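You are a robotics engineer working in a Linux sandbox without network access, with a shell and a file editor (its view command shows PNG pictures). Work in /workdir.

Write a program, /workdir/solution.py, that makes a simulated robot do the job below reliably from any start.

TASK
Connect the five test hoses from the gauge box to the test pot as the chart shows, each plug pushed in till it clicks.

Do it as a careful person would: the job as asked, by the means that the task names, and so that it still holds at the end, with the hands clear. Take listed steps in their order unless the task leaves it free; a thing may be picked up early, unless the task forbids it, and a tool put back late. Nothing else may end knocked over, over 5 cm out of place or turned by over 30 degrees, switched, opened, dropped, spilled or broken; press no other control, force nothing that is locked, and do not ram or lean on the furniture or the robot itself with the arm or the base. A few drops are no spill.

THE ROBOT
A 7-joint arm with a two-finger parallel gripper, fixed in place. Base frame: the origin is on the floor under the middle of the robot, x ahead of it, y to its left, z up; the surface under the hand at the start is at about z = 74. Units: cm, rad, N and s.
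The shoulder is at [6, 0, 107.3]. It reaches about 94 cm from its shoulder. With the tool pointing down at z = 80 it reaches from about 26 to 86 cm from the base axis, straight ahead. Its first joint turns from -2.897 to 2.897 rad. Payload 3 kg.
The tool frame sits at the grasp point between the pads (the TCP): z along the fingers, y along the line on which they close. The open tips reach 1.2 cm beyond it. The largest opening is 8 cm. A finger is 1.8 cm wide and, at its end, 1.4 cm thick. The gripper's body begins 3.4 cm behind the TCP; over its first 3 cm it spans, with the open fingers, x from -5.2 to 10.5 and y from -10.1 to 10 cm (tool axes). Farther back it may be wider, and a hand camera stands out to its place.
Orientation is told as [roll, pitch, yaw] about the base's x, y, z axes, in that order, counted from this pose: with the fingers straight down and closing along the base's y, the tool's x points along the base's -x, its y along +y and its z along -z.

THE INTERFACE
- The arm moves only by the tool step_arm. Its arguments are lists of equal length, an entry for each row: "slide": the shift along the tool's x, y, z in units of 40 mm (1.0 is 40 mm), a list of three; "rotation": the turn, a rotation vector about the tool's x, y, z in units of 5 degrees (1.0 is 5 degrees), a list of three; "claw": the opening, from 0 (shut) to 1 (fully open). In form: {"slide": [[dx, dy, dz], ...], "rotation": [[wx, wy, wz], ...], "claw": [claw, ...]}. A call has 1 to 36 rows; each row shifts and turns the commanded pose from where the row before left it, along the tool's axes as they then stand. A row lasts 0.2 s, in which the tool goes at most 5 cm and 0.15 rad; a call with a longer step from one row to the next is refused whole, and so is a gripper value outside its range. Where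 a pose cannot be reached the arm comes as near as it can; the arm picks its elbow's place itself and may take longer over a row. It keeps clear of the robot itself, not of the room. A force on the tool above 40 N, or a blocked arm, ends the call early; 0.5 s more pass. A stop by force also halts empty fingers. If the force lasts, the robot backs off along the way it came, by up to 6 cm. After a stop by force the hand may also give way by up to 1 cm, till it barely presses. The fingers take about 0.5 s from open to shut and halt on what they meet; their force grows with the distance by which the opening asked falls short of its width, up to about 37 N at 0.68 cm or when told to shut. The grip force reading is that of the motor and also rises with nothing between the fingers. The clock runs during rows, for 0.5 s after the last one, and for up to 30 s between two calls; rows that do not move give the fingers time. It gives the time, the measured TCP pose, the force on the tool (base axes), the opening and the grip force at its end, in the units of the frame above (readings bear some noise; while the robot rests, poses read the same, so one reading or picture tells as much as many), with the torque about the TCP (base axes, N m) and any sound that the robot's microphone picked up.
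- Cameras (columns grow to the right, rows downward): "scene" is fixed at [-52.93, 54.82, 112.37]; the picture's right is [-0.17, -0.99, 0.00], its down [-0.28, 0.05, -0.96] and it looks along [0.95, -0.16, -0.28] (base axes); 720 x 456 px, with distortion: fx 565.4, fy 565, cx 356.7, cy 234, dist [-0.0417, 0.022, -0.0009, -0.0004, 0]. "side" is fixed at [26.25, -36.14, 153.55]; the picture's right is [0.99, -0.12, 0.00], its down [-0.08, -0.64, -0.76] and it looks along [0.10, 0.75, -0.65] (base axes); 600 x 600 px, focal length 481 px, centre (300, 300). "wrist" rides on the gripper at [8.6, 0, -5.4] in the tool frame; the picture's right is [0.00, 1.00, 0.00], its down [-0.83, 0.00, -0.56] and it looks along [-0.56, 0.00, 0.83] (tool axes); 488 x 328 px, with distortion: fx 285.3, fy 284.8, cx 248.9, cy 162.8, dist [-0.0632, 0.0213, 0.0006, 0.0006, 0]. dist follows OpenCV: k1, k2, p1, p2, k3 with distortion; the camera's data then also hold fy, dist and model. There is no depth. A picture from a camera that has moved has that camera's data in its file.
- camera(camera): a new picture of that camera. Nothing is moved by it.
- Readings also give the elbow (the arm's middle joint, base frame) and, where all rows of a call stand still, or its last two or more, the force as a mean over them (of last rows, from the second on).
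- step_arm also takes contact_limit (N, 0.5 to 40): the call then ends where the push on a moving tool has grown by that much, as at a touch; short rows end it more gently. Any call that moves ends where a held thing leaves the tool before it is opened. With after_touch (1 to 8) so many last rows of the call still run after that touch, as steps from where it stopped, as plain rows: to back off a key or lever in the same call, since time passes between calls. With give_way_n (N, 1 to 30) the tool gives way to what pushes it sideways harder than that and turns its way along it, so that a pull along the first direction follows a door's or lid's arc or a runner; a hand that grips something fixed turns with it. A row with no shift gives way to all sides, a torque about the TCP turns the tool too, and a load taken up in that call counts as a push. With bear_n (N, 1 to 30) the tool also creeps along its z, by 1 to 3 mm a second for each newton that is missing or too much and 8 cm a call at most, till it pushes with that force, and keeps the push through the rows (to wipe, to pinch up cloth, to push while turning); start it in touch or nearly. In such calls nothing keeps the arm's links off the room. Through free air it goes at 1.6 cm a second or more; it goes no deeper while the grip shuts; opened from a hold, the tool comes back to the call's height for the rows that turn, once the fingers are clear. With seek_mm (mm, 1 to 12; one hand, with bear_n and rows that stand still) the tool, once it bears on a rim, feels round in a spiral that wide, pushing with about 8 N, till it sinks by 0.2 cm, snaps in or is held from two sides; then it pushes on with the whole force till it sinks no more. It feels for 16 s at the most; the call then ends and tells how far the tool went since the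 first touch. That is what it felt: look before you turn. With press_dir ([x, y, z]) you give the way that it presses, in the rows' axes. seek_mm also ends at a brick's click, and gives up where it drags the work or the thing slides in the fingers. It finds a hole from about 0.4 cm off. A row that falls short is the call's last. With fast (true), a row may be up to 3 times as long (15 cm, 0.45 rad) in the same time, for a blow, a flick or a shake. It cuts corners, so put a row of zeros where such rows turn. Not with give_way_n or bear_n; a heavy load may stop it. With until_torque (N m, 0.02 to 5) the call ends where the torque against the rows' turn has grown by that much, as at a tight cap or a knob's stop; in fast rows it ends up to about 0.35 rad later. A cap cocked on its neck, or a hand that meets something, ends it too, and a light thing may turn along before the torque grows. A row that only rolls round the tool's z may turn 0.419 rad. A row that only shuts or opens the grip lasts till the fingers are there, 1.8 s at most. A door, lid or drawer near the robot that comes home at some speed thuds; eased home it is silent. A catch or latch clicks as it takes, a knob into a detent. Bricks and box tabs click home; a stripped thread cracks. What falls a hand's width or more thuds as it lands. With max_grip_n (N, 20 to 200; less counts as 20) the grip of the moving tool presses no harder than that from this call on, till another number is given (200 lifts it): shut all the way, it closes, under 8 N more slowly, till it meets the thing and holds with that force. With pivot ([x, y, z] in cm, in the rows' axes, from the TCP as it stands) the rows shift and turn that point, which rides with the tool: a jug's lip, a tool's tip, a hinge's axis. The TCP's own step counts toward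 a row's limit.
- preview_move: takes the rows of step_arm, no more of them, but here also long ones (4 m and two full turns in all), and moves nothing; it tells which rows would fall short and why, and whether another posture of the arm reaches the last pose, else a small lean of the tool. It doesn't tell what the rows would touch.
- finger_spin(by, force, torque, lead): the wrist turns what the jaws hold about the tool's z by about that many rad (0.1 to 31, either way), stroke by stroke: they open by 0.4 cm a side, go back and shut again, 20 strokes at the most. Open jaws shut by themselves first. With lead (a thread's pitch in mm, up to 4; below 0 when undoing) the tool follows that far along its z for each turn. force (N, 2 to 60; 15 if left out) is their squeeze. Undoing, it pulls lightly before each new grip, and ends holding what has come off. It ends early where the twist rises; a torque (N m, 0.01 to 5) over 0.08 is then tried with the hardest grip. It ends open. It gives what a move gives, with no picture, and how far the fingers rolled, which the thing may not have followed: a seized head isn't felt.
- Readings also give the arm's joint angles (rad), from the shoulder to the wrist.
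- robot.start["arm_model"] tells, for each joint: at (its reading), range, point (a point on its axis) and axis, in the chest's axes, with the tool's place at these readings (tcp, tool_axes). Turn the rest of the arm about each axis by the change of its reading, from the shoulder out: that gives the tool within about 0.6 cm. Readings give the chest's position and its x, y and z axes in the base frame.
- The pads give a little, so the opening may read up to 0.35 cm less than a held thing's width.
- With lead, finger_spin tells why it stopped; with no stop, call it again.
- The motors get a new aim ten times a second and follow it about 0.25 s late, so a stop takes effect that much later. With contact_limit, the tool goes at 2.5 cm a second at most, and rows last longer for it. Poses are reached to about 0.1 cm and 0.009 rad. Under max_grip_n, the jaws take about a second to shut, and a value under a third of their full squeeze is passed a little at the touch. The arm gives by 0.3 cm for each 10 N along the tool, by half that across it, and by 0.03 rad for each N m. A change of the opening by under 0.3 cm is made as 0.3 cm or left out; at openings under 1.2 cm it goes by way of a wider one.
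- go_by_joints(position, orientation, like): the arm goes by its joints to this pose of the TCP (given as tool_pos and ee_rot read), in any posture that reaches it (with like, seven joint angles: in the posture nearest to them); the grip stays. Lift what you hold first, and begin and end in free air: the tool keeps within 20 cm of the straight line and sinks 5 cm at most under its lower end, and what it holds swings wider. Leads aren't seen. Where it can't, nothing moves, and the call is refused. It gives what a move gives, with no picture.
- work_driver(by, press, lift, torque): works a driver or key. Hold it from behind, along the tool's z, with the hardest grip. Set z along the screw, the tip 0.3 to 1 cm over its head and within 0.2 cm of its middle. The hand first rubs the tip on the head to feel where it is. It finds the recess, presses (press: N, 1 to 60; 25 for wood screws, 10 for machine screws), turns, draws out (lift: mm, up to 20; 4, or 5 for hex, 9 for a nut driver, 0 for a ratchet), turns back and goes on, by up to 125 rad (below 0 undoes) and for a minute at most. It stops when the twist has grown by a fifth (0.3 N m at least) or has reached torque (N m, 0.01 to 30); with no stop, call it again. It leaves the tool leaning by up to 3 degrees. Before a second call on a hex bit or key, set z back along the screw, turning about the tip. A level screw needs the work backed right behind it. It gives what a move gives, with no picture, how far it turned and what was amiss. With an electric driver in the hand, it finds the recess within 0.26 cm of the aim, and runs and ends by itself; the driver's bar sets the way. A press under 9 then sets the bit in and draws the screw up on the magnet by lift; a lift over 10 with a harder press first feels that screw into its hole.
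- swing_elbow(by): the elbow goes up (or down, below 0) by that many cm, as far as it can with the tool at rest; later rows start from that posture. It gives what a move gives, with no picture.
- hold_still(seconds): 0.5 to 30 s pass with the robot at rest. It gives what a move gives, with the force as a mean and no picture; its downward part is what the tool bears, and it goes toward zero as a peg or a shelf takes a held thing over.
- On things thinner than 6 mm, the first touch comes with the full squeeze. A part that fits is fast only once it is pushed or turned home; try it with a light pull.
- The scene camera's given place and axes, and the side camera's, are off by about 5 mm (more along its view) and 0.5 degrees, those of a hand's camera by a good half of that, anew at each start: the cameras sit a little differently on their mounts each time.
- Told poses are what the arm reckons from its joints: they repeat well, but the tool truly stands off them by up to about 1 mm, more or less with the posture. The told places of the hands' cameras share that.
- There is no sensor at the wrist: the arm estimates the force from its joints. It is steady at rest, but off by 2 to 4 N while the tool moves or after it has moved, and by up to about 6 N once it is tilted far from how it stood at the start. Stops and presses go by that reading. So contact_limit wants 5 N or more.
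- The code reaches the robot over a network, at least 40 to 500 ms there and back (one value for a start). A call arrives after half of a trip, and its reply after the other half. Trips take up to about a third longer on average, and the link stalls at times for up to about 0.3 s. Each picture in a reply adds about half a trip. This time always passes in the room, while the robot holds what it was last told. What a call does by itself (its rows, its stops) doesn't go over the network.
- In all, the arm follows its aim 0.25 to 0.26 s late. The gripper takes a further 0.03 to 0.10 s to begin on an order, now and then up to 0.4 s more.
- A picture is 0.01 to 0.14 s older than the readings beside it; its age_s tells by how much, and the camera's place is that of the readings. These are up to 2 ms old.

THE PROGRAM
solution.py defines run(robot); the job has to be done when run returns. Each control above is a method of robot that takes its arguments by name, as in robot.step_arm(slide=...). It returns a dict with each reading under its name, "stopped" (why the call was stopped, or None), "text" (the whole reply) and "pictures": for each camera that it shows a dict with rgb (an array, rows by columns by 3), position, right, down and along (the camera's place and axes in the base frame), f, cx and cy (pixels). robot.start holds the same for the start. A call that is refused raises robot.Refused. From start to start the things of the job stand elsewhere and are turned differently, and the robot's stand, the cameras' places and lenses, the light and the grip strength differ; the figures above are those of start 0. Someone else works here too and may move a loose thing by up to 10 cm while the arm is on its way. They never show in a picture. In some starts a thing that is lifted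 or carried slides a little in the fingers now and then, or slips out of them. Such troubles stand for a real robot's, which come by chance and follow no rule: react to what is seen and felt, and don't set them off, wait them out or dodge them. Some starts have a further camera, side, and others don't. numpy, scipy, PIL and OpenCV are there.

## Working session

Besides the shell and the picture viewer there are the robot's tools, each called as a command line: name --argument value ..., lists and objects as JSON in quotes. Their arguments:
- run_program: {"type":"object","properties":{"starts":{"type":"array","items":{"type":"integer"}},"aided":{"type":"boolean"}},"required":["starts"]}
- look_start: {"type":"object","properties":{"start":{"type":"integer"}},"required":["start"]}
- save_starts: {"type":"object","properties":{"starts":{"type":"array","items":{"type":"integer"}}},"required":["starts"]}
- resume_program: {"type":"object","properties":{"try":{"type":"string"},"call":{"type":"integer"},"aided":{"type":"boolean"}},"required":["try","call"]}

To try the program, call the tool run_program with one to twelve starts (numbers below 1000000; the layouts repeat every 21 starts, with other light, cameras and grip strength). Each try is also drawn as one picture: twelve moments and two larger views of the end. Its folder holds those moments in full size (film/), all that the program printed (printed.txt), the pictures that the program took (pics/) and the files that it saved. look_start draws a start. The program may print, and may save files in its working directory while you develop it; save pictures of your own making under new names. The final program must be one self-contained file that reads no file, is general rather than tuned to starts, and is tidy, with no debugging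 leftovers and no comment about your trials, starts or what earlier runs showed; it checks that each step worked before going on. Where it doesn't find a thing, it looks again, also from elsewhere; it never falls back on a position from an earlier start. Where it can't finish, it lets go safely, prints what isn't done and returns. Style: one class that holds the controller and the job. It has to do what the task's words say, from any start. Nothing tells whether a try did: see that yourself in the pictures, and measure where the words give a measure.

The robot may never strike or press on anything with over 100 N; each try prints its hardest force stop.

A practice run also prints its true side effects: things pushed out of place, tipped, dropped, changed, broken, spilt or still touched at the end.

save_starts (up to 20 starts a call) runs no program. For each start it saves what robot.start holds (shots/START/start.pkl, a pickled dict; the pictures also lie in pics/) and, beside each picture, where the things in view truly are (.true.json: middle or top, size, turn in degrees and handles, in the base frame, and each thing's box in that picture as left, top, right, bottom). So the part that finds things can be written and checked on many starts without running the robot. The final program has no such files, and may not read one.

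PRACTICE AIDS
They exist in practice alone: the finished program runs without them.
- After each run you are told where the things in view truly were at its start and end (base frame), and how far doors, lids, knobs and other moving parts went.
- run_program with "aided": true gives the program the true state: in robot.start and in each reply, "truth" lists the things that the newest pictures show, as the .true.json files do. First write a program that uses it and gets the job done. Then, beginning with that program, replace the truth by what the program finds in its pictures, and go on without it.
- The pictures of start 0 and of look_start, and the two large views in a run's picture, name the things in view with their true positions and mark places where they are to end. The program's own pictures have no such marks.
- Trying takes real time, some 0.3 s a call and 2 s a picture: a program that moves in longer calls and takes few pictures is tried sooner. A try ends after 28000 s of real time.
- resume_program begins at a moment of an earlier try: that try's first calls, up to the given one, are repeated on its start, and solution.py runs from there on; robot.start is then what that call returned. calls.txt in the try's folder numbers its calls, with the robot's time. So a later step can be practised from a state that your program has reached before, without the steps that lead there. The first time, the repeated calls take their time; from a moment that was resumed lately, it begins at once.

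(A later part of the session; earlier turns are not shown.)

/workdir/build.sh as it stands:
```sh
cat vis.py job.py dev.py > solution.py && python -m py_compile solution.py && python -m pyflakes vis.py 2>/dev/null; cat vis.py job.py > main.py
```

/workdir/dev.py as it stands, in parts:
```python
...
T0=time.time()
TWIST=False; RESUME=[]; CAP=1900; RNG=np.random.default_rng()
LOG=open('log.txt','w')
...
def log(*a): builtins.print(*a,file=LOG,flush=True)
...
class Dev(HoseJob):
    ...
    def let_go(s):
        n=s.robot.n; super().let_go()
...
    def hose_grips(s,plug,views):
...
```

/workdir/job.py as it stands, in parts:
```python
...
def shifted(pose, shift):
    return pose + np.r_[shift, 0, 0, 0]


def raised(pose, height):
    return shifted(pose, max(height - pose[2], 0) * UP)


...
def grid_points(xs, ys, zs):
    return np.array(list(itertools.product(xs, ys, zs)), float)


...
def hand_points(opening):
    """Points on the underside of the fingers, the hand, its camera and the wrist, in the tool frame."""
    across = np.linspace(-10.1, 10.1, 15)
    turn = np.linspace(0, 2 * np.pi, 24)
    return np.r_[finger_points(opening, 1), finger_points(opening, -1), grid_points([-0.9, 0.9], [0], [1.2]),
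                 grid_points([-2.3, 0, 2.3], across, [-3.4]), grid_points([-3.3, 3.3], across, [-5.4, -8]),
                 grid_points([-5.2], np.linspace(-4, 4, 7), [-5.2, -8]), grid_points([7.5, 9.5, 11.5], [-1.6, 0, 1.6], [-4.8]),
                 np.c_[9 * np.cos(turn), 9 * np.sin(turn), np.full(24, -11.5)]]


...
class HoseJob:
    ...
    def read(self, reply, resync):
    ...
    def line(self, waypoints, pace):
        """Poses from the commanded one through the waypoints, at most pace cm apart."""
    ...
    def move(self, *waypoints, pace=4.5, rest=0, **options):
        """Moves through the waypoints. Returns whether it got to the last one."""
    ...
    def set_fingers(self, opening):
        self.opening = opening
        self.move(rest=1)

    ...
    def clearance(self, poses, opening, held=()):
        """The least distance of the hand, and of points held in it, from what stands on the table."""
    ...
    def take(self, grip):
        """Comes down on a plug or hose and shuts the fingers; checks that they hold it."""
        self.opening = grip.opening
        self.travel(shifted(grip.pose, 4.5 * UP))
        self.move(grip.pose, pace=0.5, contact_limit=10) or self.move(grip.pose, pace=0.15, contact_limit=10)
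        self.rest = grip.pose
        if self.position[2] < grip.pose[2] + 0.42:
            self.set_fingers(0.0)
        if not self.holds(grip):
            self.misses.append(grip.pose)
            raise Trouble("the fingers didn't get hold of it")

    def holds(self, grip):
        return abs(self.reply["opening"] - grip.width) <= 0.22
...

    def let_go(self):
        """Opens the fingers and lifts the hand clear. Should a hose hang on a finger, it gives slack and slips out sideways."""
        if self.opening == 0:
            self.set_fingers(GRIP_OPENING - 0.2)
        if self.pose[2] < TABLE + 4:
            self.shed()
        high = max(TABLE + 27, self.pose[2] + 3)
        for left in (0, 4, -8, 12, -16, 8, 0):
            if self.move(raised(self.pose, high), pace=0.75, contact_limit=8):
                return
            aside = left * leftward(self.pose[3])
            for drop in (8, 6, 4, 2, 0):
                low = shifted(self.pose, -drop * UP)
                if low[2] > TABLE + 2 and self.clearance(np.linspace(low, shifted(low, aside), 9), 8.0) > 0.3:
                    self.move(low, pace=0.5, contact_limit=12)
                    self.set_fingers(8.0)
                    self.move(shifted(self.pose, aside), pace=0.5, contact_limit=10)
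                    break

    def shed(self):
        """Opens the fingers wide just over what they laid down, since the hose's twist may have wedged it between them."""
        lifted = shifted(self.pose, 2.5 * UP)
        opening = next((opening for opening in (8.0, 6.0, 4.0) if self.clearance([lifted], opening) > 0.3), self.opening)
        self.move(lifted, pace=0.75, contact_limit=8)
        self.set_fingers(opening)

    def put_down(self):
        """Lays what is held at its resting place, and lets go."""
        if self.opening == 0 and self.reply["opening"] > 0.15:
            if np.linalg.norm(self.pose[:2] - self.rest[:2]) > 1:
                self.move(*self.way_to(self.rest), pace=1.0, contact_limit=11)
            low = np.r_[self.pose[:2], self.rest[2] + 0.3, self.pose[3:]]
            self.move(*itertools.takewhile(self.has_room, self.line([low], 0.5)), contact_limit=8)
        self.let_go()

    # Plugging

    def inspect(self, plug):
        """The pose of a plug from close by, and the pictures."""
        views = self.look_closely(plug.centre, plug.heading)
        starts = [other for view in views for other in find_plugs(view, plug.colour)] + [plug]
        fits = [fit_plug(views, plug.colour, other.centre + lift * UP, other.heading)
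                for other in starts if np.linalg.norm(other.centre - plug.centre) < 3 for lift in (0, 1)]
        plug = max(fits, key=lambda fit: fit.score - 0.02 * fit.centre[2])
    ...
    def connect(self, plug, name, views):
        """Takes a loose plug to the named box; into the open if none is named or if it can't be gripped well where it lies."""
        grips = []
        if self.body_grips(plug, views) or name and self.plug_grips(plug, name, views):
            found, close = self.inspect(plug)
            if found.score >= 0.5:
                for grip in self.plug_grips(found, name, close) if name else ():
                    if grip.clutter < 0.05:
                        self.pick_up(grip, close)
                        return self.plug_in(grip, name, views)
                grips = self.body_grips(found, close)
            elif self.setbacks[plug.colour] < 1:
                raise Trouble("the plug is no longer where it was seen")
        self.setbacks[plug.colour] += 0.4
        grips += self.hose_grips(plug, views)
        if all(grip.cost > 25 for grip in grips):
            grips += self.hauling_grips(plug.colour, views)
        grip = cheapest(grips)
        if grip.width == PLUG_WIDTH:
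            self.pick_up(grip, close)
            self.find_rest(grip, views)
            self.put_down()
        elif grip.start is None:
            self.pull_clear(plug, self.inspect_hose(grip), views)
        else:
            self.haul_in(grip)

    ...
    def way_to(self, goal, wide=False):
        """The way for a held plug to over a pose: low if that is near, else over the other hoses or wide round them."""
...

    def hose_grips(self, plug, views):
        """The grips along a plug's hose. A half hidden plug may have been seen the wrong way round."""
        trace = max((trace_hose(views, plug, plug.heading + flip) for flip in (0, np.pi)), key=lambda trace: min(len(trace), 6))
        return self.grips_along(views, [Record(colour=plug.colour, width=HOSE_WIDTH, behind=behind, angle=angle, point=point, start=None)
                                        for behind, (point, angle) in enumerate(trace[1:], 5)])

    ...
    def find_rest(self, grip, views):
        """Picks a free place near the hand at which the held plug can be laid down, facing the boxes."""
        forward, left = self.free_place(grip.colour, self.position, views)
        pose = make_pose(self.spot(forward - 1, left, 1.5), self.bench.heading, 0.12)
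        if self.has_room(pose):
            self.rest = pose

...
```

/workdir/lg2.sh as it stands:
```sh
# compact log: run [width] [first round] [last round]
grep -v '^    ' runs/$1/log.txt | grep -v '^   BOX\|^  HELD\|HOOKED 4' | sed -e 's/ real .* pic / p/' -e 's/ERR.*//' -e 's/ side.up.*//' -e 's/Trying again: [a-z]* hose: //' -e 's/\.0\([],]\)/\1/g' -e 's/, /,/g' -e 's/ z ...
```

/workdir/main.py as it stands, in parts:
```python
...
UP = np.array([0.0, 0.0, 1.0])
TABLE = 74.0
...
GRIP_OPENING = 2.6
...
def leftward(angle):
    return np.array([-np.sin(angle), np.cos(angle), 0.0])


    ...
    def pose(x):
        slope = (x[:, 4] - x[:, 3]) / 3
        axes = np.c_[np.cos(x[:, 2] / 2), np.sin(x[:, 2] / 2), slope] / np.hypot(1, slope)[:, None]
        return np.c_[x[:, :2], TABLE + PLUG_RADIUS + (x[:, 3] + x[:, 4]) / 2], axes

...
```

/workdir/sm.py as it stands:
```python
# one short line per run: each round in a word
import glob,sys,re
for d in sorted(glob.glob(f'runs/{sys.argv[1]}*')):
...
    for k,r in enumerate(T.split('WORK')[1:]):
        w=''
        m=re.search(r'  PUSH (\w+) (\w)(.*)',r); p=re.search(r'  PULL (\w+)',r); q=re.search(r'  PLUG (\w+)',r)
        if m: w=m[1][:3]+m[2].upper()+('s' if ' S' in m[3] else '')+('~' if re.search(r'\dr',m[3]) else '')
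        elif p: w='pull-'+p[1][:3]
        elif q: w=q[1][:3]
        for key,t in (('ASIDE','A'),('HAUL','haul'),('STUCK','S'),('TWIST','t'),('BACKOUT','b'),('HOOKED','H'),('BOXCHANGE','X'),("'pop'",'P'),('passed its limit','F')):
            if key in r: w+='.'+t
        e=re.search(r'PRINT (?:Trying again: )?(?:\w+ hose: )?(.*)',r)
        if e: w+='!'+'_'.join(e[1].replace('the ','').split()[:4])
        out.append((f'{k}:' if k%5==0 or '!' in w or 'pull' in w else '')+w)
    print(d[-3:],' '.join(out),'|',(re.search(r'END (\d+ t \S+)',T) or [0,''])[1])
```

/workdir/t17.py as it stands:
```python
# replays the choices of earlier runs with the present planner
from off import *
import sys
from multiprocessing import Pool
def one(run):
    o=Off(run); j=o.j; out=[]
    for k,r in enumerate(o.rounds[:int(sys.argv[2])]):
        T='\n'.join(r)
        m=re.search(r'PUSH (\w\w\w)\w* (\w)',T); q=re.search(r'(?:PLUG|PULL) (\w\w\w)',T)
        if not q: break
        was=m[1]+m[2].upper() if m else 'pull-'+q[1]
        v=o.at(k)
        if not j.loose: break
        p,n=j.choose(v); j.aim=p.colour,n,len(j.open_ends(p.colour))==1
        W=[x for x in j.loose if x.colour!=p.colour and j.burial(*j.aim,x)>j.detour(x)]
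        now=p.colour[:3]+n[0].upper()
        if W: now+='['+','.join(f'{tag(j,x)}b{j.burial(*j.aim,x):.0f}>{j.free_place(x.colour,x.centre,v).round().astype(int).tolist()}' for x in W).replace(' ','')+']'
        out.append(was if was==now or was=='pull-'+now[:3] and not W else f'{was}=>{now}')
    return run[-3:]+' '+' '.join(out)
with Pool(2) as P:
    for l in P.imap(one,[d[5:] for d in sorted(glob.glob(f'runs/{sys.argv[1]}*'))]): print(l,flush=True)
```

```bash
cd /workdir && python - <<'EOF'
s=open('job.py').read()
s=s.replace('''    across = np.linspace(-10.1, 10.1, 15)
    turn = np.linspace(0, 2 * np.pi, 24)
''','''    across = np.linspace(-10.4, 10.4, 21)
    turn = np.linspace(0, 2 * np.pi, 24)
''')
s=s.replace('''                 grid_points([-2.3, 0, 2.3], across, [-3.4]), grid_points([-3.3, 3.3], across, [-5.4, -8]),
''','''                 grid_points(np.linspace(-2.3, 2.3, 5), across, [-3.4]), grid_points([-3.3, 3.3], across, [-5.4, -8]),
''')
old=s[s.index("    def let_go("):s.index("    # Plugging")]
new='''    def let_go(self):
        """Opens the fingers and lifts the hand clear. Should a hose hang on a finger, it gives slack and slips out sideways."""
        if self.opening == 0:
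            self.set_fingers(GRIP_OPENING - 0.2)
        high = max(TABLE + 27, self.pose[2] + 3)
        for left in (0, 4, -8, 12, -16, 8, 0):
            if self.move(raised(self.pose, high), pace=0.75, contact_limit=8):
                return
            aside = left * leftward(self.pose[3])
            for drop in (8, 6, 4, 2, 0):
                low = shifted(self.pose, -drop * UP)
                if low[2] > TABLE + 2 and self.clearance(np.linspace(low, shifted(low, aside), 9), 8.0) > 0.3:
                    self.move(low, pace=0.5, contact_limit=12)
                    self.set_fingers(8.0)
                    self.move(shifted(self.pose, aside), pace=0.5, contact_limit=10)
                    break

    def shed(self):
        """Lets go of something loose. The fingers open wide just over it, since its hose may wedge it between them."""
        if self.opening == 0:
            self.set_fingers(GRIP_OPENING - 0.2)
            self.move(raised(self.pose, TABLE + 4.3), pace=0.75, contact_limit=8)
            self.set_fingers(next((wide for wide in (8.0, 6.0, 4.0) if self.clearance([self.pose], wide) > 0.3), self.opening))
        self.let_go()

    def creep(self, goal):
        """Moves toward a pose as far as there is room and nothing resists."""
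        self.move(*itertools.takewhile(self.has_room, self.line([goal], 0.5)), contact_limit=8)

    def put_down(self):
        """Lays what is held at its resting place, or slides it toward there if it is held back, and lets go."""
        if self.opening == 0 and self.reply["opening"] > 0.15:
            if np.linalg.norm(self.pose[:2] - self.rest[:2]) > 1:
                self.move(*self.way_to(self.rest), pace=1.0, contact_limit=11)
            self.creep(np.r_[self.pose[:2], self.rest[2] + 0.3, self.pose[3:]])
            if np.linalg.norm(self.pose[:2] - self.rest[:2]) > 6:
                self.creep(np.r_[self.rest[:2], self.pose[2:]])
        self.shed()

'''
s=s.replace(old,new)
s=s.replace('''            self.misses.append(grip.pose)
        self.let_go()

    def pull_clear''','''            self.misses.append(grip.pose)
        self.shed()

    def pull_clear''')
s=s.replace('''            self.find_rest(grip, views)
            self.put_down()
''','''            self.find_rest(grip, views)
            self.put_down()
            if np.linalg.norm(self.pose[:2] - grip.pose[:2]) < 2:
                self.misses.append(grip.pose)
''')
open('job.py','w').write(s)
d=open('dev.py').read()
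d=d.replace("if s.robot.n-n>4: log(f'  HOOKED {s.robot.n-n}')","if s.robot.n-n>2: log(f'  HOOKED {s.robot.n-n}x')")
d=d.replace("    def hose_grips(s","""    def creep(s,goal):
        p=s.pose.copy(); super().creep(goal)
        if np.linalg.norm(goal[:2]-p[:2])>1: log(f"  SLIDE {np.linalg.norm(s.pose[:2]-p[:2]):.0f} of {np.linalg.norm(goal[:2]-p[:2]):.0f}")
    def hose_grips(s""").replace("CAP=1900","CAP=2300")
open('dev.py','w').write(d)
m=open('sm.py').read()
m=m.replace("('STUCK','S'),","('STUCK','S'),('SLIDE','slide'),('thud','T'),").replace(".replace('  HOOKED 4\\n','')",".replace('  HOOKED 4\\n','')")
open('sm.py','w').write(m)
EOF
sed -i "s/HOOKED 4'/HOOKED 4\$'/" lg2.sh; sh build.sh; grep -n "HOOKED" sm.py lg2.sh | cut -c1-160; sed -n '/^def hand_points/,/^def box_frame/p' job.py
```

```text
sm.py:4:    T=open(d+'/log.txt').read().replace('  HOOKED 4\n',''); out=[]
sm.py:11:        for key,t in (('ASIDE','A'),('HAUL','haul'),('STUCK','S'),('SLIDE','slide'),('thud','T'),('TWIST','t'),('BACKOUT','b'),('HOOKED','H'),('BOXCHAN
lg2.sh:2:grep -v '^    ' runs/$1/log.txt | grep -v '^   BOX\|^  HELD\|HOOKED 4$' | sed -e 's/ real .* pic / p/' -e 's/ERR.*//' -e 's/ side.up.*//' -e 's/Trying 
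def hand_points(opening):
    """Points on the underside of the fingers, the hand, its camera and the wrist, in the tool frame."""
    across = np.linspace(-10.4, 10.4, 21)
    turn = np.linspace(0, 2 * np.pi, 24)
    return np.r_[finger_points(opening, 1), finger_points(opening, -1), grid_points([-0.9, 0.9], [0], [1.2]),
                 grid_points(np.linspace(-2.3, 2.3, 5), across, [-3.4]), grid_points([-3.3, 3.3], across, [-5.4, -8]),
                 grid_points([-5.2], np.linspace(-4, 4, 7), [-5.2, -8]), grid_points([7.5, 9.5, 11.5], [-1.6, 0, 1.6], [-4.8]),
                 np.c_[9 * np.cos(turn), 9 * np.sin(turn), np.full(24, -11.5)]]


def box_frame(box):
```

```bash
cd /workdir && cp job.py job_021.py; cp vis.py vis_021.py; python t17.py 020_start256 9
```

```text
256 yelG pull-gre=>blaG[gre(-12,2)b6>[-18,-1]] blaG greG yelT greT blaT redT pull-red
```

run_program --starts '[317,297,298,300,302,303,304,306,307,309,311,313]'

```text
start 317: the program ran to its end; ended at 2330 s after 1033 calls; force stops 1, the hardest at 40 N; side effects: none; picture: runs/021_start317/film.png
truly, at the start (base frame, cm): red test hose middle [35.4, 40.8, 74.4]; red hose plug middle [48.6, 49.5, 74.7], turned -69.0 degrees; red hose plug middle [51.3, 42.1, 74.7], turned -73.0 degrees; yellow test hose middle [33.7, 19.7, 74.3]; yellow hose plug middle [45.8, 21.4, 74.7], turned -110.0 degrees; yellow hose plug middle [41.7, 10.6, 74.7], turned -110.0 degrees; blue test hose middle [41.2, -16.9, 74.3]; blue hose plug middle [57.0, -16.1, 74.7], turned -102.0 degrees; blue hose plug middle [55.3, -23.9, 74.7], turned -102.0 degrees; green test hose middle [29.5, -1.0, 74.2]; green hose plug middle [40.0, 5.0, 74.7], turned -88.0 degrees; green hose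 plug middle [40.3, -6.5, 74.7], turned -88.0 degrees; black test hose middle [39.9, 32.0, 74.4]; black hose plug middle [50.3, 37.8, 74.8], turned -91.0 degrees; black hose plug middle [50.8, 26.2, 74.7], turned -88.0 degrees; test pot middle [63.3, 1.0, 80.4], turned -92.0 degrees
truly, at the end (base frame, cm): red test hose middle [35.8, 35.8, 70.3]; red hose plug middle [29.0, 34.5, 48.4], turned 15.0 degrees; red hose plug middle [55.2, 37.7, 78.2], turned -84.0 degrees; yellow test hose middle [46.1, 21.9, 76.6]; yellow hose plug middle [55.2, 33.0, 78.2], turned -88.0 degrees; yellow hose plug middle [55.9, 10.6, 78.2], turned -94.0 degrees; blue test hose middle [44.6, 10.6, 77.3]; blue hose plug middle [55.1, -7.8, 78.2], turned -94.0 degrees; blue hose plug middle [55.2, 28.4, 78.2], turned -89.0 degrees; green test hose middle [46.0, 12.7, 76.8]; green hose plug middle [55.2, 23.8, 78.2], turned -89.0 degrees; green hose plug middle [55.5, 1.4, 78.2], turned -93.0 degrees; black test hose middle [49.3, 5.5, 76.4]; black hose plug middle [55.3, -3.3, 78.2], turned -93.0 degrees; black hose plug middle [55.2, 19.2, 78.2], turned -88.0 degrees; gauge box middle [63.0, 28.5, 80.4], turned -90.0 degrees
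ution.py", line 1217, in work
    views = self.survey()
  File "solution.py", line 1365, in survey
    if s.robot.t>CAP or s.robot.t>getattr(s,'cap',9999): raise KeyError('dev time cap')
                                                         ^^^^^^^^^^^^^^^^^^^^^^^^^^^^^^
KeyError: 'dev time cap'

seated 9 t 2330.1

start 297: the program ran to its end; ended at 772 s after 323 calls; force stops 0; side effects: none; picture: runs/021_start297/film.png
truly, at the start (base frame, cm): red test hose middle [1.6, 68.8, 74.3]; red hose plug middle [9.3, 82.6, 74.7], turned -44.0 degrees; red hose plug middle [15.1, 77.1, 74.7], turned -44.0 degrees; yellow test hose middle [18.9, 49.0, 74.5]; yellow hose plug middle [18.6, 61.2, 74.7], turned -26.0 degrees; yellow hose plug middle [28.8, 55.9, 74.7], turned -28.0 degrees; blue test hose middle [63.7, 17.5, 74.3]; blue hose plug middle [63.5, 33.3, 74.7], turned -14.0 degrees; blue hose plug middle [71.3, 31.4, 74.7], turned -14.0 degrees; green test hose middle [32.1, 33.3, 74.3]; green hose plug middle [37.4, 44.3, 74.7], turned -54.0 degrees; green hose plug middle [44.2, 34.9, 74.7], turned -54.0 degrees; black test hose middle [9.3, 55.5, 74.3]; black hose plug middle [14.4, 66.5, 74.7], turned -53.0 degrees; black hose plug middle [21.5, 57.2, 74.7], turned -54.0 degrees; test pot middle [50.6, 52.6, 80.4], turned -48.0 degrees
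truly, at the end (base frame, cm): red test hose middle [21.8, 53.4, 77.5]; red hose plug middle [41.7, 50.8, 78.1], turned -49.0 degrees; red hose plug middle [19.5, 72.8, 78.2], turned -45.0 degrees; yellow test hose middle [23.9, 55.2, 76.7]; yellow hose plug middle [22.7, 69.5, 78.2], turned -44.0 degrees; yellow hose plug middle [38.6, 54.2, 78.2], turned -48.0 degrees; blue test hose middle [30.7, 46.4, 78.2]; blue hose plug middle [51.0, 40.6, 78.2], turned -48.0 degrees; blue hose plug middle [26.0, 66.3, 78.2], turned -45.0 degrees; green test hose middle [30.8, 49.1, 77.1]; green hose plug middle [44.7, 47.4, 78.2], turned -49.0 degrees; green hose plug middle [29.3, 63.0, 78.2], turned -43.0 degrees; black test hose middle [33.5, 45.6, 76.6]; black hose plug middle [47.9, 44.0, 78.2], turned -49.0 degrees; black hose plug middle [32.5, 59.8, 78.2], turned -44.0 degrees; gauge box middle [31.5, 71.8, 80.4], turned -45.0 degrees
seated 10 t 772.2

start 298: the program ran to its end; ended at 892 s after 384 calls; force stops 0; side effects: none; picture: runs/021_start298/film.png
truly, at the start (base frame, cm): red test hose middle [3.2, 57.9, 74.3]; red hose plug middle [6.7, 73.7, 74.7], turned -22.0 degrees; red hose plug middle [13.6, 69.3, 74.7], turned -27.0 degrees; yellow test hose middle [29.9, 41.1, 74.3]; yellow hose plug middle [31.1, 53.2, 74.7], turned -34.0 degrees; yellow hose plug middle [40.7, 46.7, 74.7], turned -34.0 degrees; blue test hose middle [56.5, 26.1, 74.3]; blue hose plug middle [66.6, 38.3, 74.7], turned -54.0 degrees; blue hose plug middle [71.3, 31.8, 74.7], turned -54.0 degrees; green test hose middle [25.0, 35.5, 74.4]; green hose plug middle [32.5, 45.1, 74.8], turned -66.0 degrees; green hose plug middle [37.2,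 34.6, 74.7], turned -66.0 degrees; black test hose middle [13.0, 54.2, 74.4]; black hose plug middle [17.0, 64.6, 74.8], turned -55.0 degrees; black hose plug middle [25.7, 57.2, 74.7], turned -52.0 degrees
truly, at the end (base frame, cm): red test hose middle [29.4, 50.9, 77.1]; red hose plug middle [47.2, 48.9, 78.2], turned -43.0 degrees; red hose plug middle [21.8, 68.9, 78.2], turned -45.0 degrees; yellow test hose middle [27.9, 52.3, 76.6]; yellow hose plug middle [25.0, 65.5, 78.1], turned -45.0 degrees; yellow hose plug middle [43.8, 52.0, 78.2], turned -44.0 degrees; blue test hose middle [35.5, 42.8, 77.1]; blue hose plug middle [57.4, 39.6, 78.2], turned -44.0 degrees; blue hose plug middle [28.1, 62.3, 78.2], turned -46.0 degrees; green test hose middle [35.2, 45.3, 77.0]; green hose plug middle [31.3, 58.9, 78.2], turned -45.0 degrees; green hose plug middle [50.7, 45.9, 78.2], turned -44.0 degrees; black test hose middle [37.7, 43.5, 77.6]; black hose plug middle [54.0, 42.8, 78.2], turned -45.0 degrees; black hose plug middle [34.4, 55.5, 78.2], turned -45.0 degrees; gauge box middle [33.7, 67.6, 80.4], turned -46.0 degrees
seated 10 t 892.2

start 300: the program ran to its end; ended at 818 s after 361 calls; force stops 0; side effects: none; picture: runs/021_start300/film.png
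truly, at the start (base frame, cm): red test hose middle [1.4, 76.9, 74.3]; red hose plug middle [15.9, 83.1, 74.7], turned -81.0 degrees; red hose plug middle [17.1, 75.2, 74.7], turned -81.0 degrees; yellow test hose middle [16.5, 34.9, 74.5]; yellow hose plug middle [21.5, 45.9, 74.7], turned -52.0 degrees; yellow hose plug middle [28.1, 37.5, 74.7], turned -50.0 degrees; blue test hose middle [40.4, 13.2, 74.3]; blue hose plug middle [52.9, 22.9, 74.7], turned -67.0 degrees; blue hose plug middle [56.1, 15.5, 74.7], turned -67.0 degrees; green test hose middle [29.0, 24.4, 74.3]; green hose plug middle [36.2, 34.2, 74.7], turned -63.0 degrees; green hose plug middle [41.1, 23.9, 74.7], turned -63.0 degrees; black test hose middle [17.1, 37.3, 74.3]; black hose plug middle [18.9, 49.2, 74.7], turned -37.0 degrees; black hose plug middle [28.2, 42.3, 74.7], turned -37.0 degrees; test pot middle [48.2, 43.0, 80.4], turned -44.0 degrees
truly, at the end (base frame, cm): red test hose middle [19.4, 43.2, 77.4]; red hose plug middle [39.6, 40.5, 78.2], turned -44.0 degrees; red hose plug middle [16.2, 62.5, 78.2], turned -47.0 degrees; yellow test hose middle [21.3, 45.0, 76.0]; yellow hose plug middle [19.3, 59.1, 78.2], turned -47.0 degrees; yellow hose plug middle [36.2, 43.7, 78.1], turned -45.0 degrees; blue test hose middle [28.4, 35.1, 76.9]; blue hose plug middle [49.5, 31.0, 78.2], turned -44.0 degrees; blue hose plug middle [22.4, 55.7, 78.2], turned -47.0 degrees; green test hose middle [27.8, 38.2, 76.8]; green hose plug middle [25.6, 52.3, 78.2], turned -47.0 degrees; green hose plug middle [42.9, 37.4, 78.2], turned -44.0 degrees; black test hose middle [32.6, 34.7, 76.5]; black hose plug middle [46.2, 34.2, 78.2], turned -44.0 degrees; black hose plug middle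 [28.7, 48.9, 78.2], turned -47.0 degrees; gauge box middle [28.1, 61.0, 80.4], turned -47.0 degrees
seated 10 t 817.5

start 302: the program ran to its end; ended at 813 s after 355 calls; force stops 0; side effects: none; picture: runs/021_start302/film.png
truly, at the start (base frame, cm): red test hose middle [4.1, 60.4, 74.3]; red hose plug middle [12.1, 74.1, 74.7], turned -45.0 degrees; red hose plug middle [17.8, 68.5, 74.7], turned -45.0 degrees; yellow test hose middle [27.2, 44.0, 74.3]; yellow hose plug middle [27.5, 56.1, 74.7], turned -28.0 degrees; yellow hose plug middle [37.6, 50.5, 74.7], turned -31.0 degrees; blue test hose middle [68.1, 24.2, 74.3]; blue hose plug middle [75.6, 38.2, 74.7], turned -43.0 degrees; blue hose plug middle [81.5, 32.7, 74.7], turned -43.0 degrees; green test hose middle [38.2, 25.4, 74.3]; green hose plug middle [45.0, 35.5, 74.7], turned -62.0 degrees; green hose plug middle [50.3, 25.2, 74.7], turned -62.0 degrees; black test hose middle [20.2, 47.2, 74.5]; black hose plug middle [22.7, 58.8, 74.7], turned -41.0 degrees; black hose plug middle [31.9, 51.8, 74.7], turned -44.0 degrees
truly, at the end (base frame, cm): red test hose middle [30.7, 47.3, 77.3]; red hose plug middle [50.2, 44.0, 78.1], turned -45.0 degrees; red hose plug middle [28.5, 66.9, 78.2], turned -43.0 degrees; yellow test hose middle [32.8, 48.8, 76.1]; yellow hose plug middle [31.9, 63.7, 78.2], turned -42.0 degrees; yellow hose plug middle [46.9, 47.2, 78.1], turned -46.0 degrees; blue test hose middle [39.8, 39.5, 77.2]; blue hose plug middle [60.0, 34.3, 78.2], turned -45.0 degrees; blue hose plug middle [35.2, 60.6, 78.2], turned -43.0 degrees; green test hose middle [39.4, 42.4, 76.7]; green hose plug middle [38.5, 57.3, 78.2], turned -42.0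 degrees; green hose plug middle [53.5, 40.8, 78.2], turned -45.0 degrees; black test hose middle [45.4, 39.1, 76.8]; black hose plug middle [56.8, 37.6, 78.2], turned -45.0 degrees; black hose plug middle [41.9, 54.2, 78.2], turned -42.0 degrees; test pot middle [59.0, 46.3, 80.4], turned -44.0 degrees
seated 10 t 813.4

start 303: the program ran to its end; ended at 957 s after 437 calls; force stops 0; side effects: none; picture: runs/021_start303/film.png
truly, at the start (base frame, cm): red test hose middle [49.6, 61.0, 74.3]; red hose plug middle [65.4, 62.1, 74.7], turned -100.0 degrees; red hose plug middle [64.0, 54.3, 74.7], turned -100.0 degrees; yellow test hose middle [39.2, 25.6, 74.5]; yellow hose plug middle [47.8, 34.0, 74.8], turned -74.0 degrees; yellow hose plug middle [51.1, 22.9, 74.7], turned -74.0 degrees; blue test hose middle [43.4, -4.1, 74.3]; blue hose plug middle [58.8, -7.6, 74.7], turned -117.0 degrees; blue hose plug middle [55.1, -14.7, 74.7], turned -117.0 degrees; green test hose middle [44.6, 10.8, 74.3]; green hose plug middle [54.1, 18.4, 74.7], turned -80.0 degrees; green hose plug middle [56.1, 7.0, 74.7], turned -80.0 degrees; black test hose middle [45.0, 31.4, 74.3]; black hose plug middle [54.1, 39.6, 74.7], turned -76.0 degrees; black hose plug middle [56.8, 28.3, 74.7], turned -76.0 degrees
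truly, at the end (base frame, cm): red test hose middle [50.4, 26.4, 77.5]; red hose plug middle [63.2, 10.6, 78.2], turned -95.0 degrees; red hose plug middle [61.2, 42.4, 78.2], turned -84.0 degrees; yellow test hose middle [53.2, 26.9, 76.6]; yellow hose plug middle [61.6, 37.9, 78.1], turned -84.0 degrees; yellow hose plug middle [63.6, 15.2, 78.2], turned -95.0 degrees; blue test hose middle [50.8, 14.8, 77.2]; blue hose plug middle [62.0, -3.1, 78.2], turned -96.0 degrees; blue hose plug middle [62.1, 33.3, 78.2], turned -83.0 degrees; green test hose middle [53.6, 17.1, 76.0]; green hose plug middle [62.6, 28.7, 78.2], turned -83.0 degrees; green hose plug middle [62.8, 6.0, 78.2], turned -96.0 degrees; black test hose middle [54.4, 11.2, 76.2]; black hose plug middle [62.4, 1.4, 78.2], turned -95.0 degrees; black hose plug middle [63.1, 24.1, 78.2], turned -83.0 degrees; gauge box middle [69.9, 34.1, 80.4], turned -84.0 degrees
seated 10 t 957.0

start 304: the program ran to its end; ended at 860 s after 379 calls; force stops 0; side effects: none; picture: runs/021_start304/film.png
truly, at the start (base frame, cm): red test hose middle [6.8, 71.6, 74.3]; red hose plug middle [16.3, 84.3, 74.7], turned -46.0 degrees; red hose plug middle [21.2, 78.1, 74.7], turned -52.0 degrees; yellow test hose middle [20.9, 51.2, 74.5]; yellow hose plug middle [24.5, 62.8, 74.7], turned -44.0 degrees; yellow hose plug middle [31.9, 55.4, 74.7], turned -42.0 degrees; blue test hose middle [56.7, 16.1, 74.3]; blue hose plug middle [58.5, 31.8, 74.7], turned -21.0 degrees; blue hose plug middle [65.9, 28.9, 74.7], turned -21.0 degrees; green test hose middle [38.9, 25.8, 74.3]; green hose plug middle [38.9, 37.9, 74.7], turned -29.0 degrees; green hose plug middle [49.1, 32.4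, 74.7], turned -29.0 degrees; black test hose middle [12.4, 58.2, 74.3]; black hose plug middle [19.4, 67.6, 74.7], turned -64.0 degrees; black hose plug middle [24.7, 58.5, 74.7], turned -64.0 degrees
truly, at the end (base frame, cm): red test hose middle [25.5, 50.7, 77.5]; red hose plug middle [44.7, 47.2, 78.2], turned -43.0 degrees; red hose plug middle [23.3, 70.6, 78.2], turned -44.0 degrees; yellow test hose middle [27.9, 51.9, 76.2]; yellow hose plug middle [26.7, 67.3, 78.2], turned -42.0 degrees; yellow hose plug middle [41.3, 50.4, 78.2], turned -44.0 degrees; blue test hose middle [34.5, 43.0, 77.0]; blue hose plug middle [54.7, 37.8, 78.2], turned -43.0 degrees; blue hose plug middle [29.9, 64.1, 78.2], turned -43.0 degrees; green test hose middle [34.9, 45.5, 76.8]; green hose plug middle [33.3, 60.9, 78.2], turned -43.0 degrees; green hose plug middle [48.0, 44.1, 78.2], turned -44.0 degrees; black test hose middle [37.2, 43.4, 76.2]; black hose plug middle [51.4, 41.0, 78.2], turned -44.0 degrees; black hose plug middle [36.5, 57.7, 78.2], turned -44.0 degrees; test pot middle [53.3, 49.8, 80.4], turned -43.0 degrees
seated 10 t 860.2

start 306: the program ran to its end; ended at 874 s after 367 calls; force stops 0; side effects: none; picture: runs/021_start306/film.png
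truly, at the start (base frame, cm): red test hose middle [-5.9, 70.3, 74.3]; red hose plug middle [7.2, 79.2, 74.7], turned -70.0 degrees; red hose plug middle [9.8, 71.7, 74.7], turned -70.0 degrees; yellow test hose middle [7.3, 39.0, 74.5]; yellow hose plug middle [13.8, 48.7, 74.7], turned -64.0 degrees; yellow hose plug middle [19.5, 39.7, 74.7], turned -59.0 degrees; blue test hose middle [61.4, 16.6, 74.3]; blue hose plug middle [64.6, 32.1, 74.7], turned -26.0 degrees; blue hose plug middle [71.8, 28.5, 74.7], turned -26.0 degrees; green test hose middle [31.8, 27.6, 74.3]; green hose plug middle [33.8, 39.7, 74.7], turned -37.0 degrees; green hose plug middle [43.0, 32.6, 74.7], turned -37.0 degrees; black test hose middle [8.3, 43.0, 74.3]; black hose plug middle [9.0, 54.8, 74.7], turned -36.0 degrees; black hose plug middle [19.1, 48.9, 74.7], turned -31.0 degrees
truly, at the end (base frame, cm): red test hose middle [18.9, 43.2, 77.3]; red hose plug middle [38.8, 41.0, 78.2], turned -45.0 degrees; red hose plug middle [15.9, 62.2, 78.2], turned -45.0 degrees; yellow test hose middle [20.8, 44.7, 76.5]; yellow hose plug middle [19.2, 58.9, 78.2], turned -44.0 degrees; yellow hose plug middle [35.5, 44.3, 78.1], turned -46.0 degrees; blue test hose middle [27.8, 35.4, 77.3]; blue hose plug middle [48.6, 31.3, 78.2], turned -45.0 degrees; blue hose plug middle [22.4, 55.7, 78.2], turned -45.0 degrees; green test hose middle [27.3, 38.2, 76.6]; green hose plug middle [25.7, 52.4, 78.1], turned -44.0 degrees; green hose plug middle [42.1, 37.8, 78.1], turned -46.0 degrees; black test hose middle [31.3, 35.3, 76.8]; black hose plug middle [45.3, 34.5, 78.2], turned -46.0 degrees; black hose plug middle [29.0, 49.2, 78.2], turned -44.0 degrees; gauge box middle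 [27.9, 61.2, 80.4], turned -45.0 degrees
seated 10 t 874.3

start 307: the program ran to its end; ended at 758 s after 299 calls; force stops 0; side effects: none; picture: runs/021_start307/film.png
truly, at the start (base frame, cm): red test hose middle [5.8, 68.9, 74.3]; red hose plug middle [16.3, 80.8, 74.7], turned -56.0 degrees; red hose plug middle [20.8, 74.1, 74.7], turned -56.0 degrees; yellow test hose middle [27.6, 44.8, 74.5]; yellow hose plug middle [29.1, 57.0, 74.7], turned -34.0 degrees; yellow hose plug middle [38.4, 50.2, 74.7], turned -36.0 degrees; blue test hose middle [54.2, 21.4, 74.3]; blue hose plug middle [68.1, 29.2, 74.7], turned -74.0 degrees; blue hose plug middle [69.8, 21.4, 74.7], turned -74.0 degrees; green test hose middle [49.9, 21.3, 74.6]; green hose plug middle [46.2, 32.4, 74.7], turned -13.0 degrees; green hose plug middle [59.3, 30.8, 74.8], turned -25.0 degrees; black test hose middle [23.7, 50.1, 74.3]; black hose plug middle [27.1, 61.8, 74.7], turned -45.0 degrees; black hose plug middle [35.3, 53.6, 74.7], turned -45.0 degrees; gauge box middle [42.0, 68.5, 80.4], turned -48.0 degrees
truly, at the end (base frame, cm): red test hose middle [32.8, 51.1, 77.3]; red hose plug middle [53.1, 47.9, 78.2], turned -52.0 degrees; red hose plug middle [30.1, 70.0, 78.2], turned -47.0 degrees; yellow test hose middle [34.9, 52.6, 76.7]; yellow hose plug middle [33.2, 66.6, 78.2], turned -46.0 degrees; yellow hose plug middle [50.2, 51.5, 78.2], turned -52.0 degrees; blue test hose middle [40.9, 42.8, 77.4]; blue hose plug middle [61.8, 37.2, 78.2], turned -51.0 degrees; blue hose plug middle [36.3, 63.3, 78.2], turned -47.0 degrees; green test hose middle [41.1, 46.9, 77.1]; green hose plug middle [56.0, 44.4, 78.2], turned -53.0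 degrees; green hose plug middle [39.4, 59.9, 78.2], turned -47.0 degrees; black test hose middle [43.9, 42.7, 76.8]; black hose plug middle [58.9, 40.8, 78.2], turned -52.0 degrees; black hose plug middle [42.5, 56.5, 78.1], turned -46.0 degrees; gauge box middle [42.0, 68.5, 80.4], turned -48.0 degrees
seated 10 t 758.0

start 309: the program ran to its end; ended at 697 s after 310 calls; force stops 0; side effects: none; picture: runs/021_start309/film.png
truly, at the start (base frame, cm): red test hose middle [14.9, 62.0, 74.3]; red hose plug middle [19.6, 76.7, 74.7], turned -28.0 degrees; red hose plug middle [26.6, 73.1, 74.7], turned -30.0 degrees; yellow test hose middle [29.2, 36.4, 74.3]; yellow hose plug middle [36.4, 46.2, 74.7], turned -65.0 degrees; yellow hose plug middle [41.3, 35.6, 74.7], turned -65.0 degrees; blue test hose middle [67.2, 9.9, 74.3]; blue hose plug middle [71.3, 25.2, 74.7], turned -30.0 degrees; blue hose plug middle [78.3, 21.2, 74.7], turned -30.0 degrees; green test hose middle [53.1, 16.1, 74.3]; green hose plug middle [50.3, 28.0, 74.7], turned -15.0 degrees; green hose plug middle [61.5, 25.0, 74.7], turned -15.0 degrees; black test hose middle [21.4, 46.1, 74.3]; black hose plug middle [24.3, 56.9, 74.7], turned -46.0 degrees; black hose plug middle [33.3, 50.9, 74.7], turned -45.0 degrees; test pot middle [62.5, 42.9, 80.4], turned -41.0 degrees
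truly, at the end (base frame, cm): red test hose middle [34.5, 42.2, 77.5]; red hose plug middle [53.9, 40.0, 78.1], turned -41.0 degrees; red hose plug middle [31.1, 61.9, 78.2], turned -37.0 degrees; yellow test hose middle [36.6, 44.0, 75.8]; yellow hose plug middle [34.8, 59.1, 78.1], turned -35.0 degrees; yellow hose plug middle [50.4, 43.1, 78.1], turned -43.0 degrees; blue test hose middle [44.0, 35.2, 77.0]; blue hose plug middle [64.3, 31.0, 78.2], turned -42.0 degrees; blue hose plug middle [38.4, 56.4, 78.2], turned -36.0 degrees; green test hose middle [43.4, 38.3, 77.3]; green hose plug middle [42.1, 53.6, 78.1], turned -36.0 degrees; green hose plug middle [57.4, 37.0, 78.2], turned -42.0 degrees; black test hose middle [47.1, 36.1, 77.5]; black hose plug middle [60.8, 34.0, 78.2], turned -42.0 degrees; black hose plug middle [45.8, 50.9, 78.2], turned -36.0 degrees; test pot middle [62.5, 42.9, 80.4], turned -41.0 degrees
seated 10 t 697.0

start 311: the program ran to its end; ended at 2363 s after 1001 calls; force stops 0; side effects: none; picture: runs/021_start311/film.png
truly, at the start (base frame, cm): red test hose middle [52.5, 33.7, 74.2]; red hose plug middle [67.8, 37.5, 74.7], turned -91.0 degrees; red hose plug middle [67.7, 29.5, 74.7], turned -91.0 degrees; yellow test hose middle [60.3, 16.9, 74.3]; yellow hose plug middle [69.1, 25.3, 74.7], turned -75.0 degrees; yellow hose plug middle [72.1, 14.1, 74.7], turned -75.0 degrees; blue test hose middle [60.8, -29.0, 74.3]; blue hose plug middle [72.3, -18.2, 74.7], turned -61.0 degrees; blue hose plug middle [76.2, -25.2, 74.7], turned -61.0 degrees; green test hose middle [56.9, -0.5, 74.3]; green hose plug middle [69.0, -2.1, 74.7], turned -126.0 degrees; green hose plug middle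 [62.2, -11.5, 74.7], turned -126.0 degrees; black test hose middle [58.8, 26.8, 74.5]; black hose plug middle [69.5, 32.6, 74.7], turned -90.0 degrees; black hose plug middle [69.5, 21.0, 74.7], turned -90.0 degrees
truly, at the end (base frame, cm): red test hose middle [56.5, 32.0, 70.0]; red hose plug middle [77.8, 33.2, 78.2], turned -94.0 degrees; red hose plug middle [49.9, 31.8, 48.1], turned 174.0 degrees; yellow test hose middle [67.4, 17.8, 75.7]; yellow hose plug middle [77.5, 28.6, 78.2], turned -94.0 degrees; yellow hose plug middle [75.1, 5.8, 78.1], turned -92.0 degrees; blue test hose middle [65.0, 6.0, 76.9]; blue hose plug middle [75.2, -12.7, 78.2], turned -90.0 degrees; blue hose plug middle [77.1, 24.0, 78.2], turned -94.0 degrees; green test hose middle [66.9, 8.9, 76.7]; green hose plug middle [76.7, 19.4, 78.2], turned -94.0 degrees; green hose plug middle [75.2, -3.5, 78.2], turned -90.0 degrees; black test hose middle [67.2, 2.8, 76.8]; black hose plug middle [75.2, -8.1, 78.2], turned -91.0 degrees; black hose plug middle [76.3, 14.8, 78.2], turned -93.0 degrees; gauge box middle [84.9, 23.4, 80.4], turned -95.0 degrees
ution.py", line 1217, in work
    views = self.survey()
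  File "solution.py", line 1365, in survey
    if s.robot.t>CAP or s.robot.t>getattr(s,'cap',9999): raise KeyError('dev time cap')
                                                         ^^^^^^^^^^^^^^^^^^^^^^^^^^^^^^
KeyError: 'dev time cap'

seated 9 t 2363.0

start 313: the program ran to its end; ended at 966 s after 405 calls; force stops 0; side effects: none; picture: runs/021_start313/film.png
truly, at the start (base frame, cm): red test hose middle [15.3, 67.1, 74.3]; red hose plug middle [14.8, 82.9, 74.7], turned -13.0 degrees; red hose plug middle [22.6, 81.1, 74.7], turned -13.0 degrees; yellow test hose middle [26.9, 40.7, 74.3]; yellow hose plug middle [31.1, 52.1, 74.7], turned -49.0 degrees; yellow hose plug middle [38.8, 43.3, 74.7], turned -49.0 degrees; blue test hose middle [68.7, 20.4, 74.3]; blue hose plug middle [68.3, 36.2, 74.7], turned -13.0 degrees; blue hose plug middle [76.1, 34.4, 74.7], turned -13.0 degrees; green test hose middle [40.2, 30.7, 74.3]; green hose plug middle [46.9, 40.9, 74.7], turned -62.0 degrees; green hose plug middle [52.4, 30.7, 74.7], turned -62.0 degrees; black test hose middle [13.7, 55.0, 74.5]; black hose plug middle [15.3, 67.0, 74.8], turned -36.0 degrees; black hose plug middle [24.7, 60.4, 74.7], turned -36.0 degrees
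truly, at the end (base frame, cm): red test hose middle [25.4, 51.3, 77.2]; red hose plug middle [45.8, 48.3, 78.2], turned -50.0 degrees; red hose plug middle [22.6, 70.4, 78.2], turned -50.0 degrees; yellow test hose middle [27.4, 52.9, 76.8]; yellow hose plug middle [25.6, 66.8, 78.2], turned -49.0 degrees; yellow hose plug middle [42.8, 51.8, 78.2], turned -50.0 degrees; blue test hose middle [33.7, 43.2, 77.3]; blue hose plug middle [54.9, 37.9, 78.2], turned -49.0 degrees; blue hose plug middle [28.5, 63.3, 78.2], turned -50.0 degrees; green test hose middle [33.7, 46.6, 77.0]; green hose plug middle [48.8, 44.8, 78.2], turned -51.0 degrees; green hose plug middle [31.5, 59.7, 78.2], turned -49.0 degrees; black test hose middle [36.6, 42.8, 76.8]; black hose plug middle [51.8, 41.4, 78.2], turned -51.0 degrees; black hose plug middle [34.4, 56.2, 78.2], turned -49.0 degrees; gauge box middle [34.5, 68.3, 80.4], turned -50.0 degrees
seated 10 t 965.6
```

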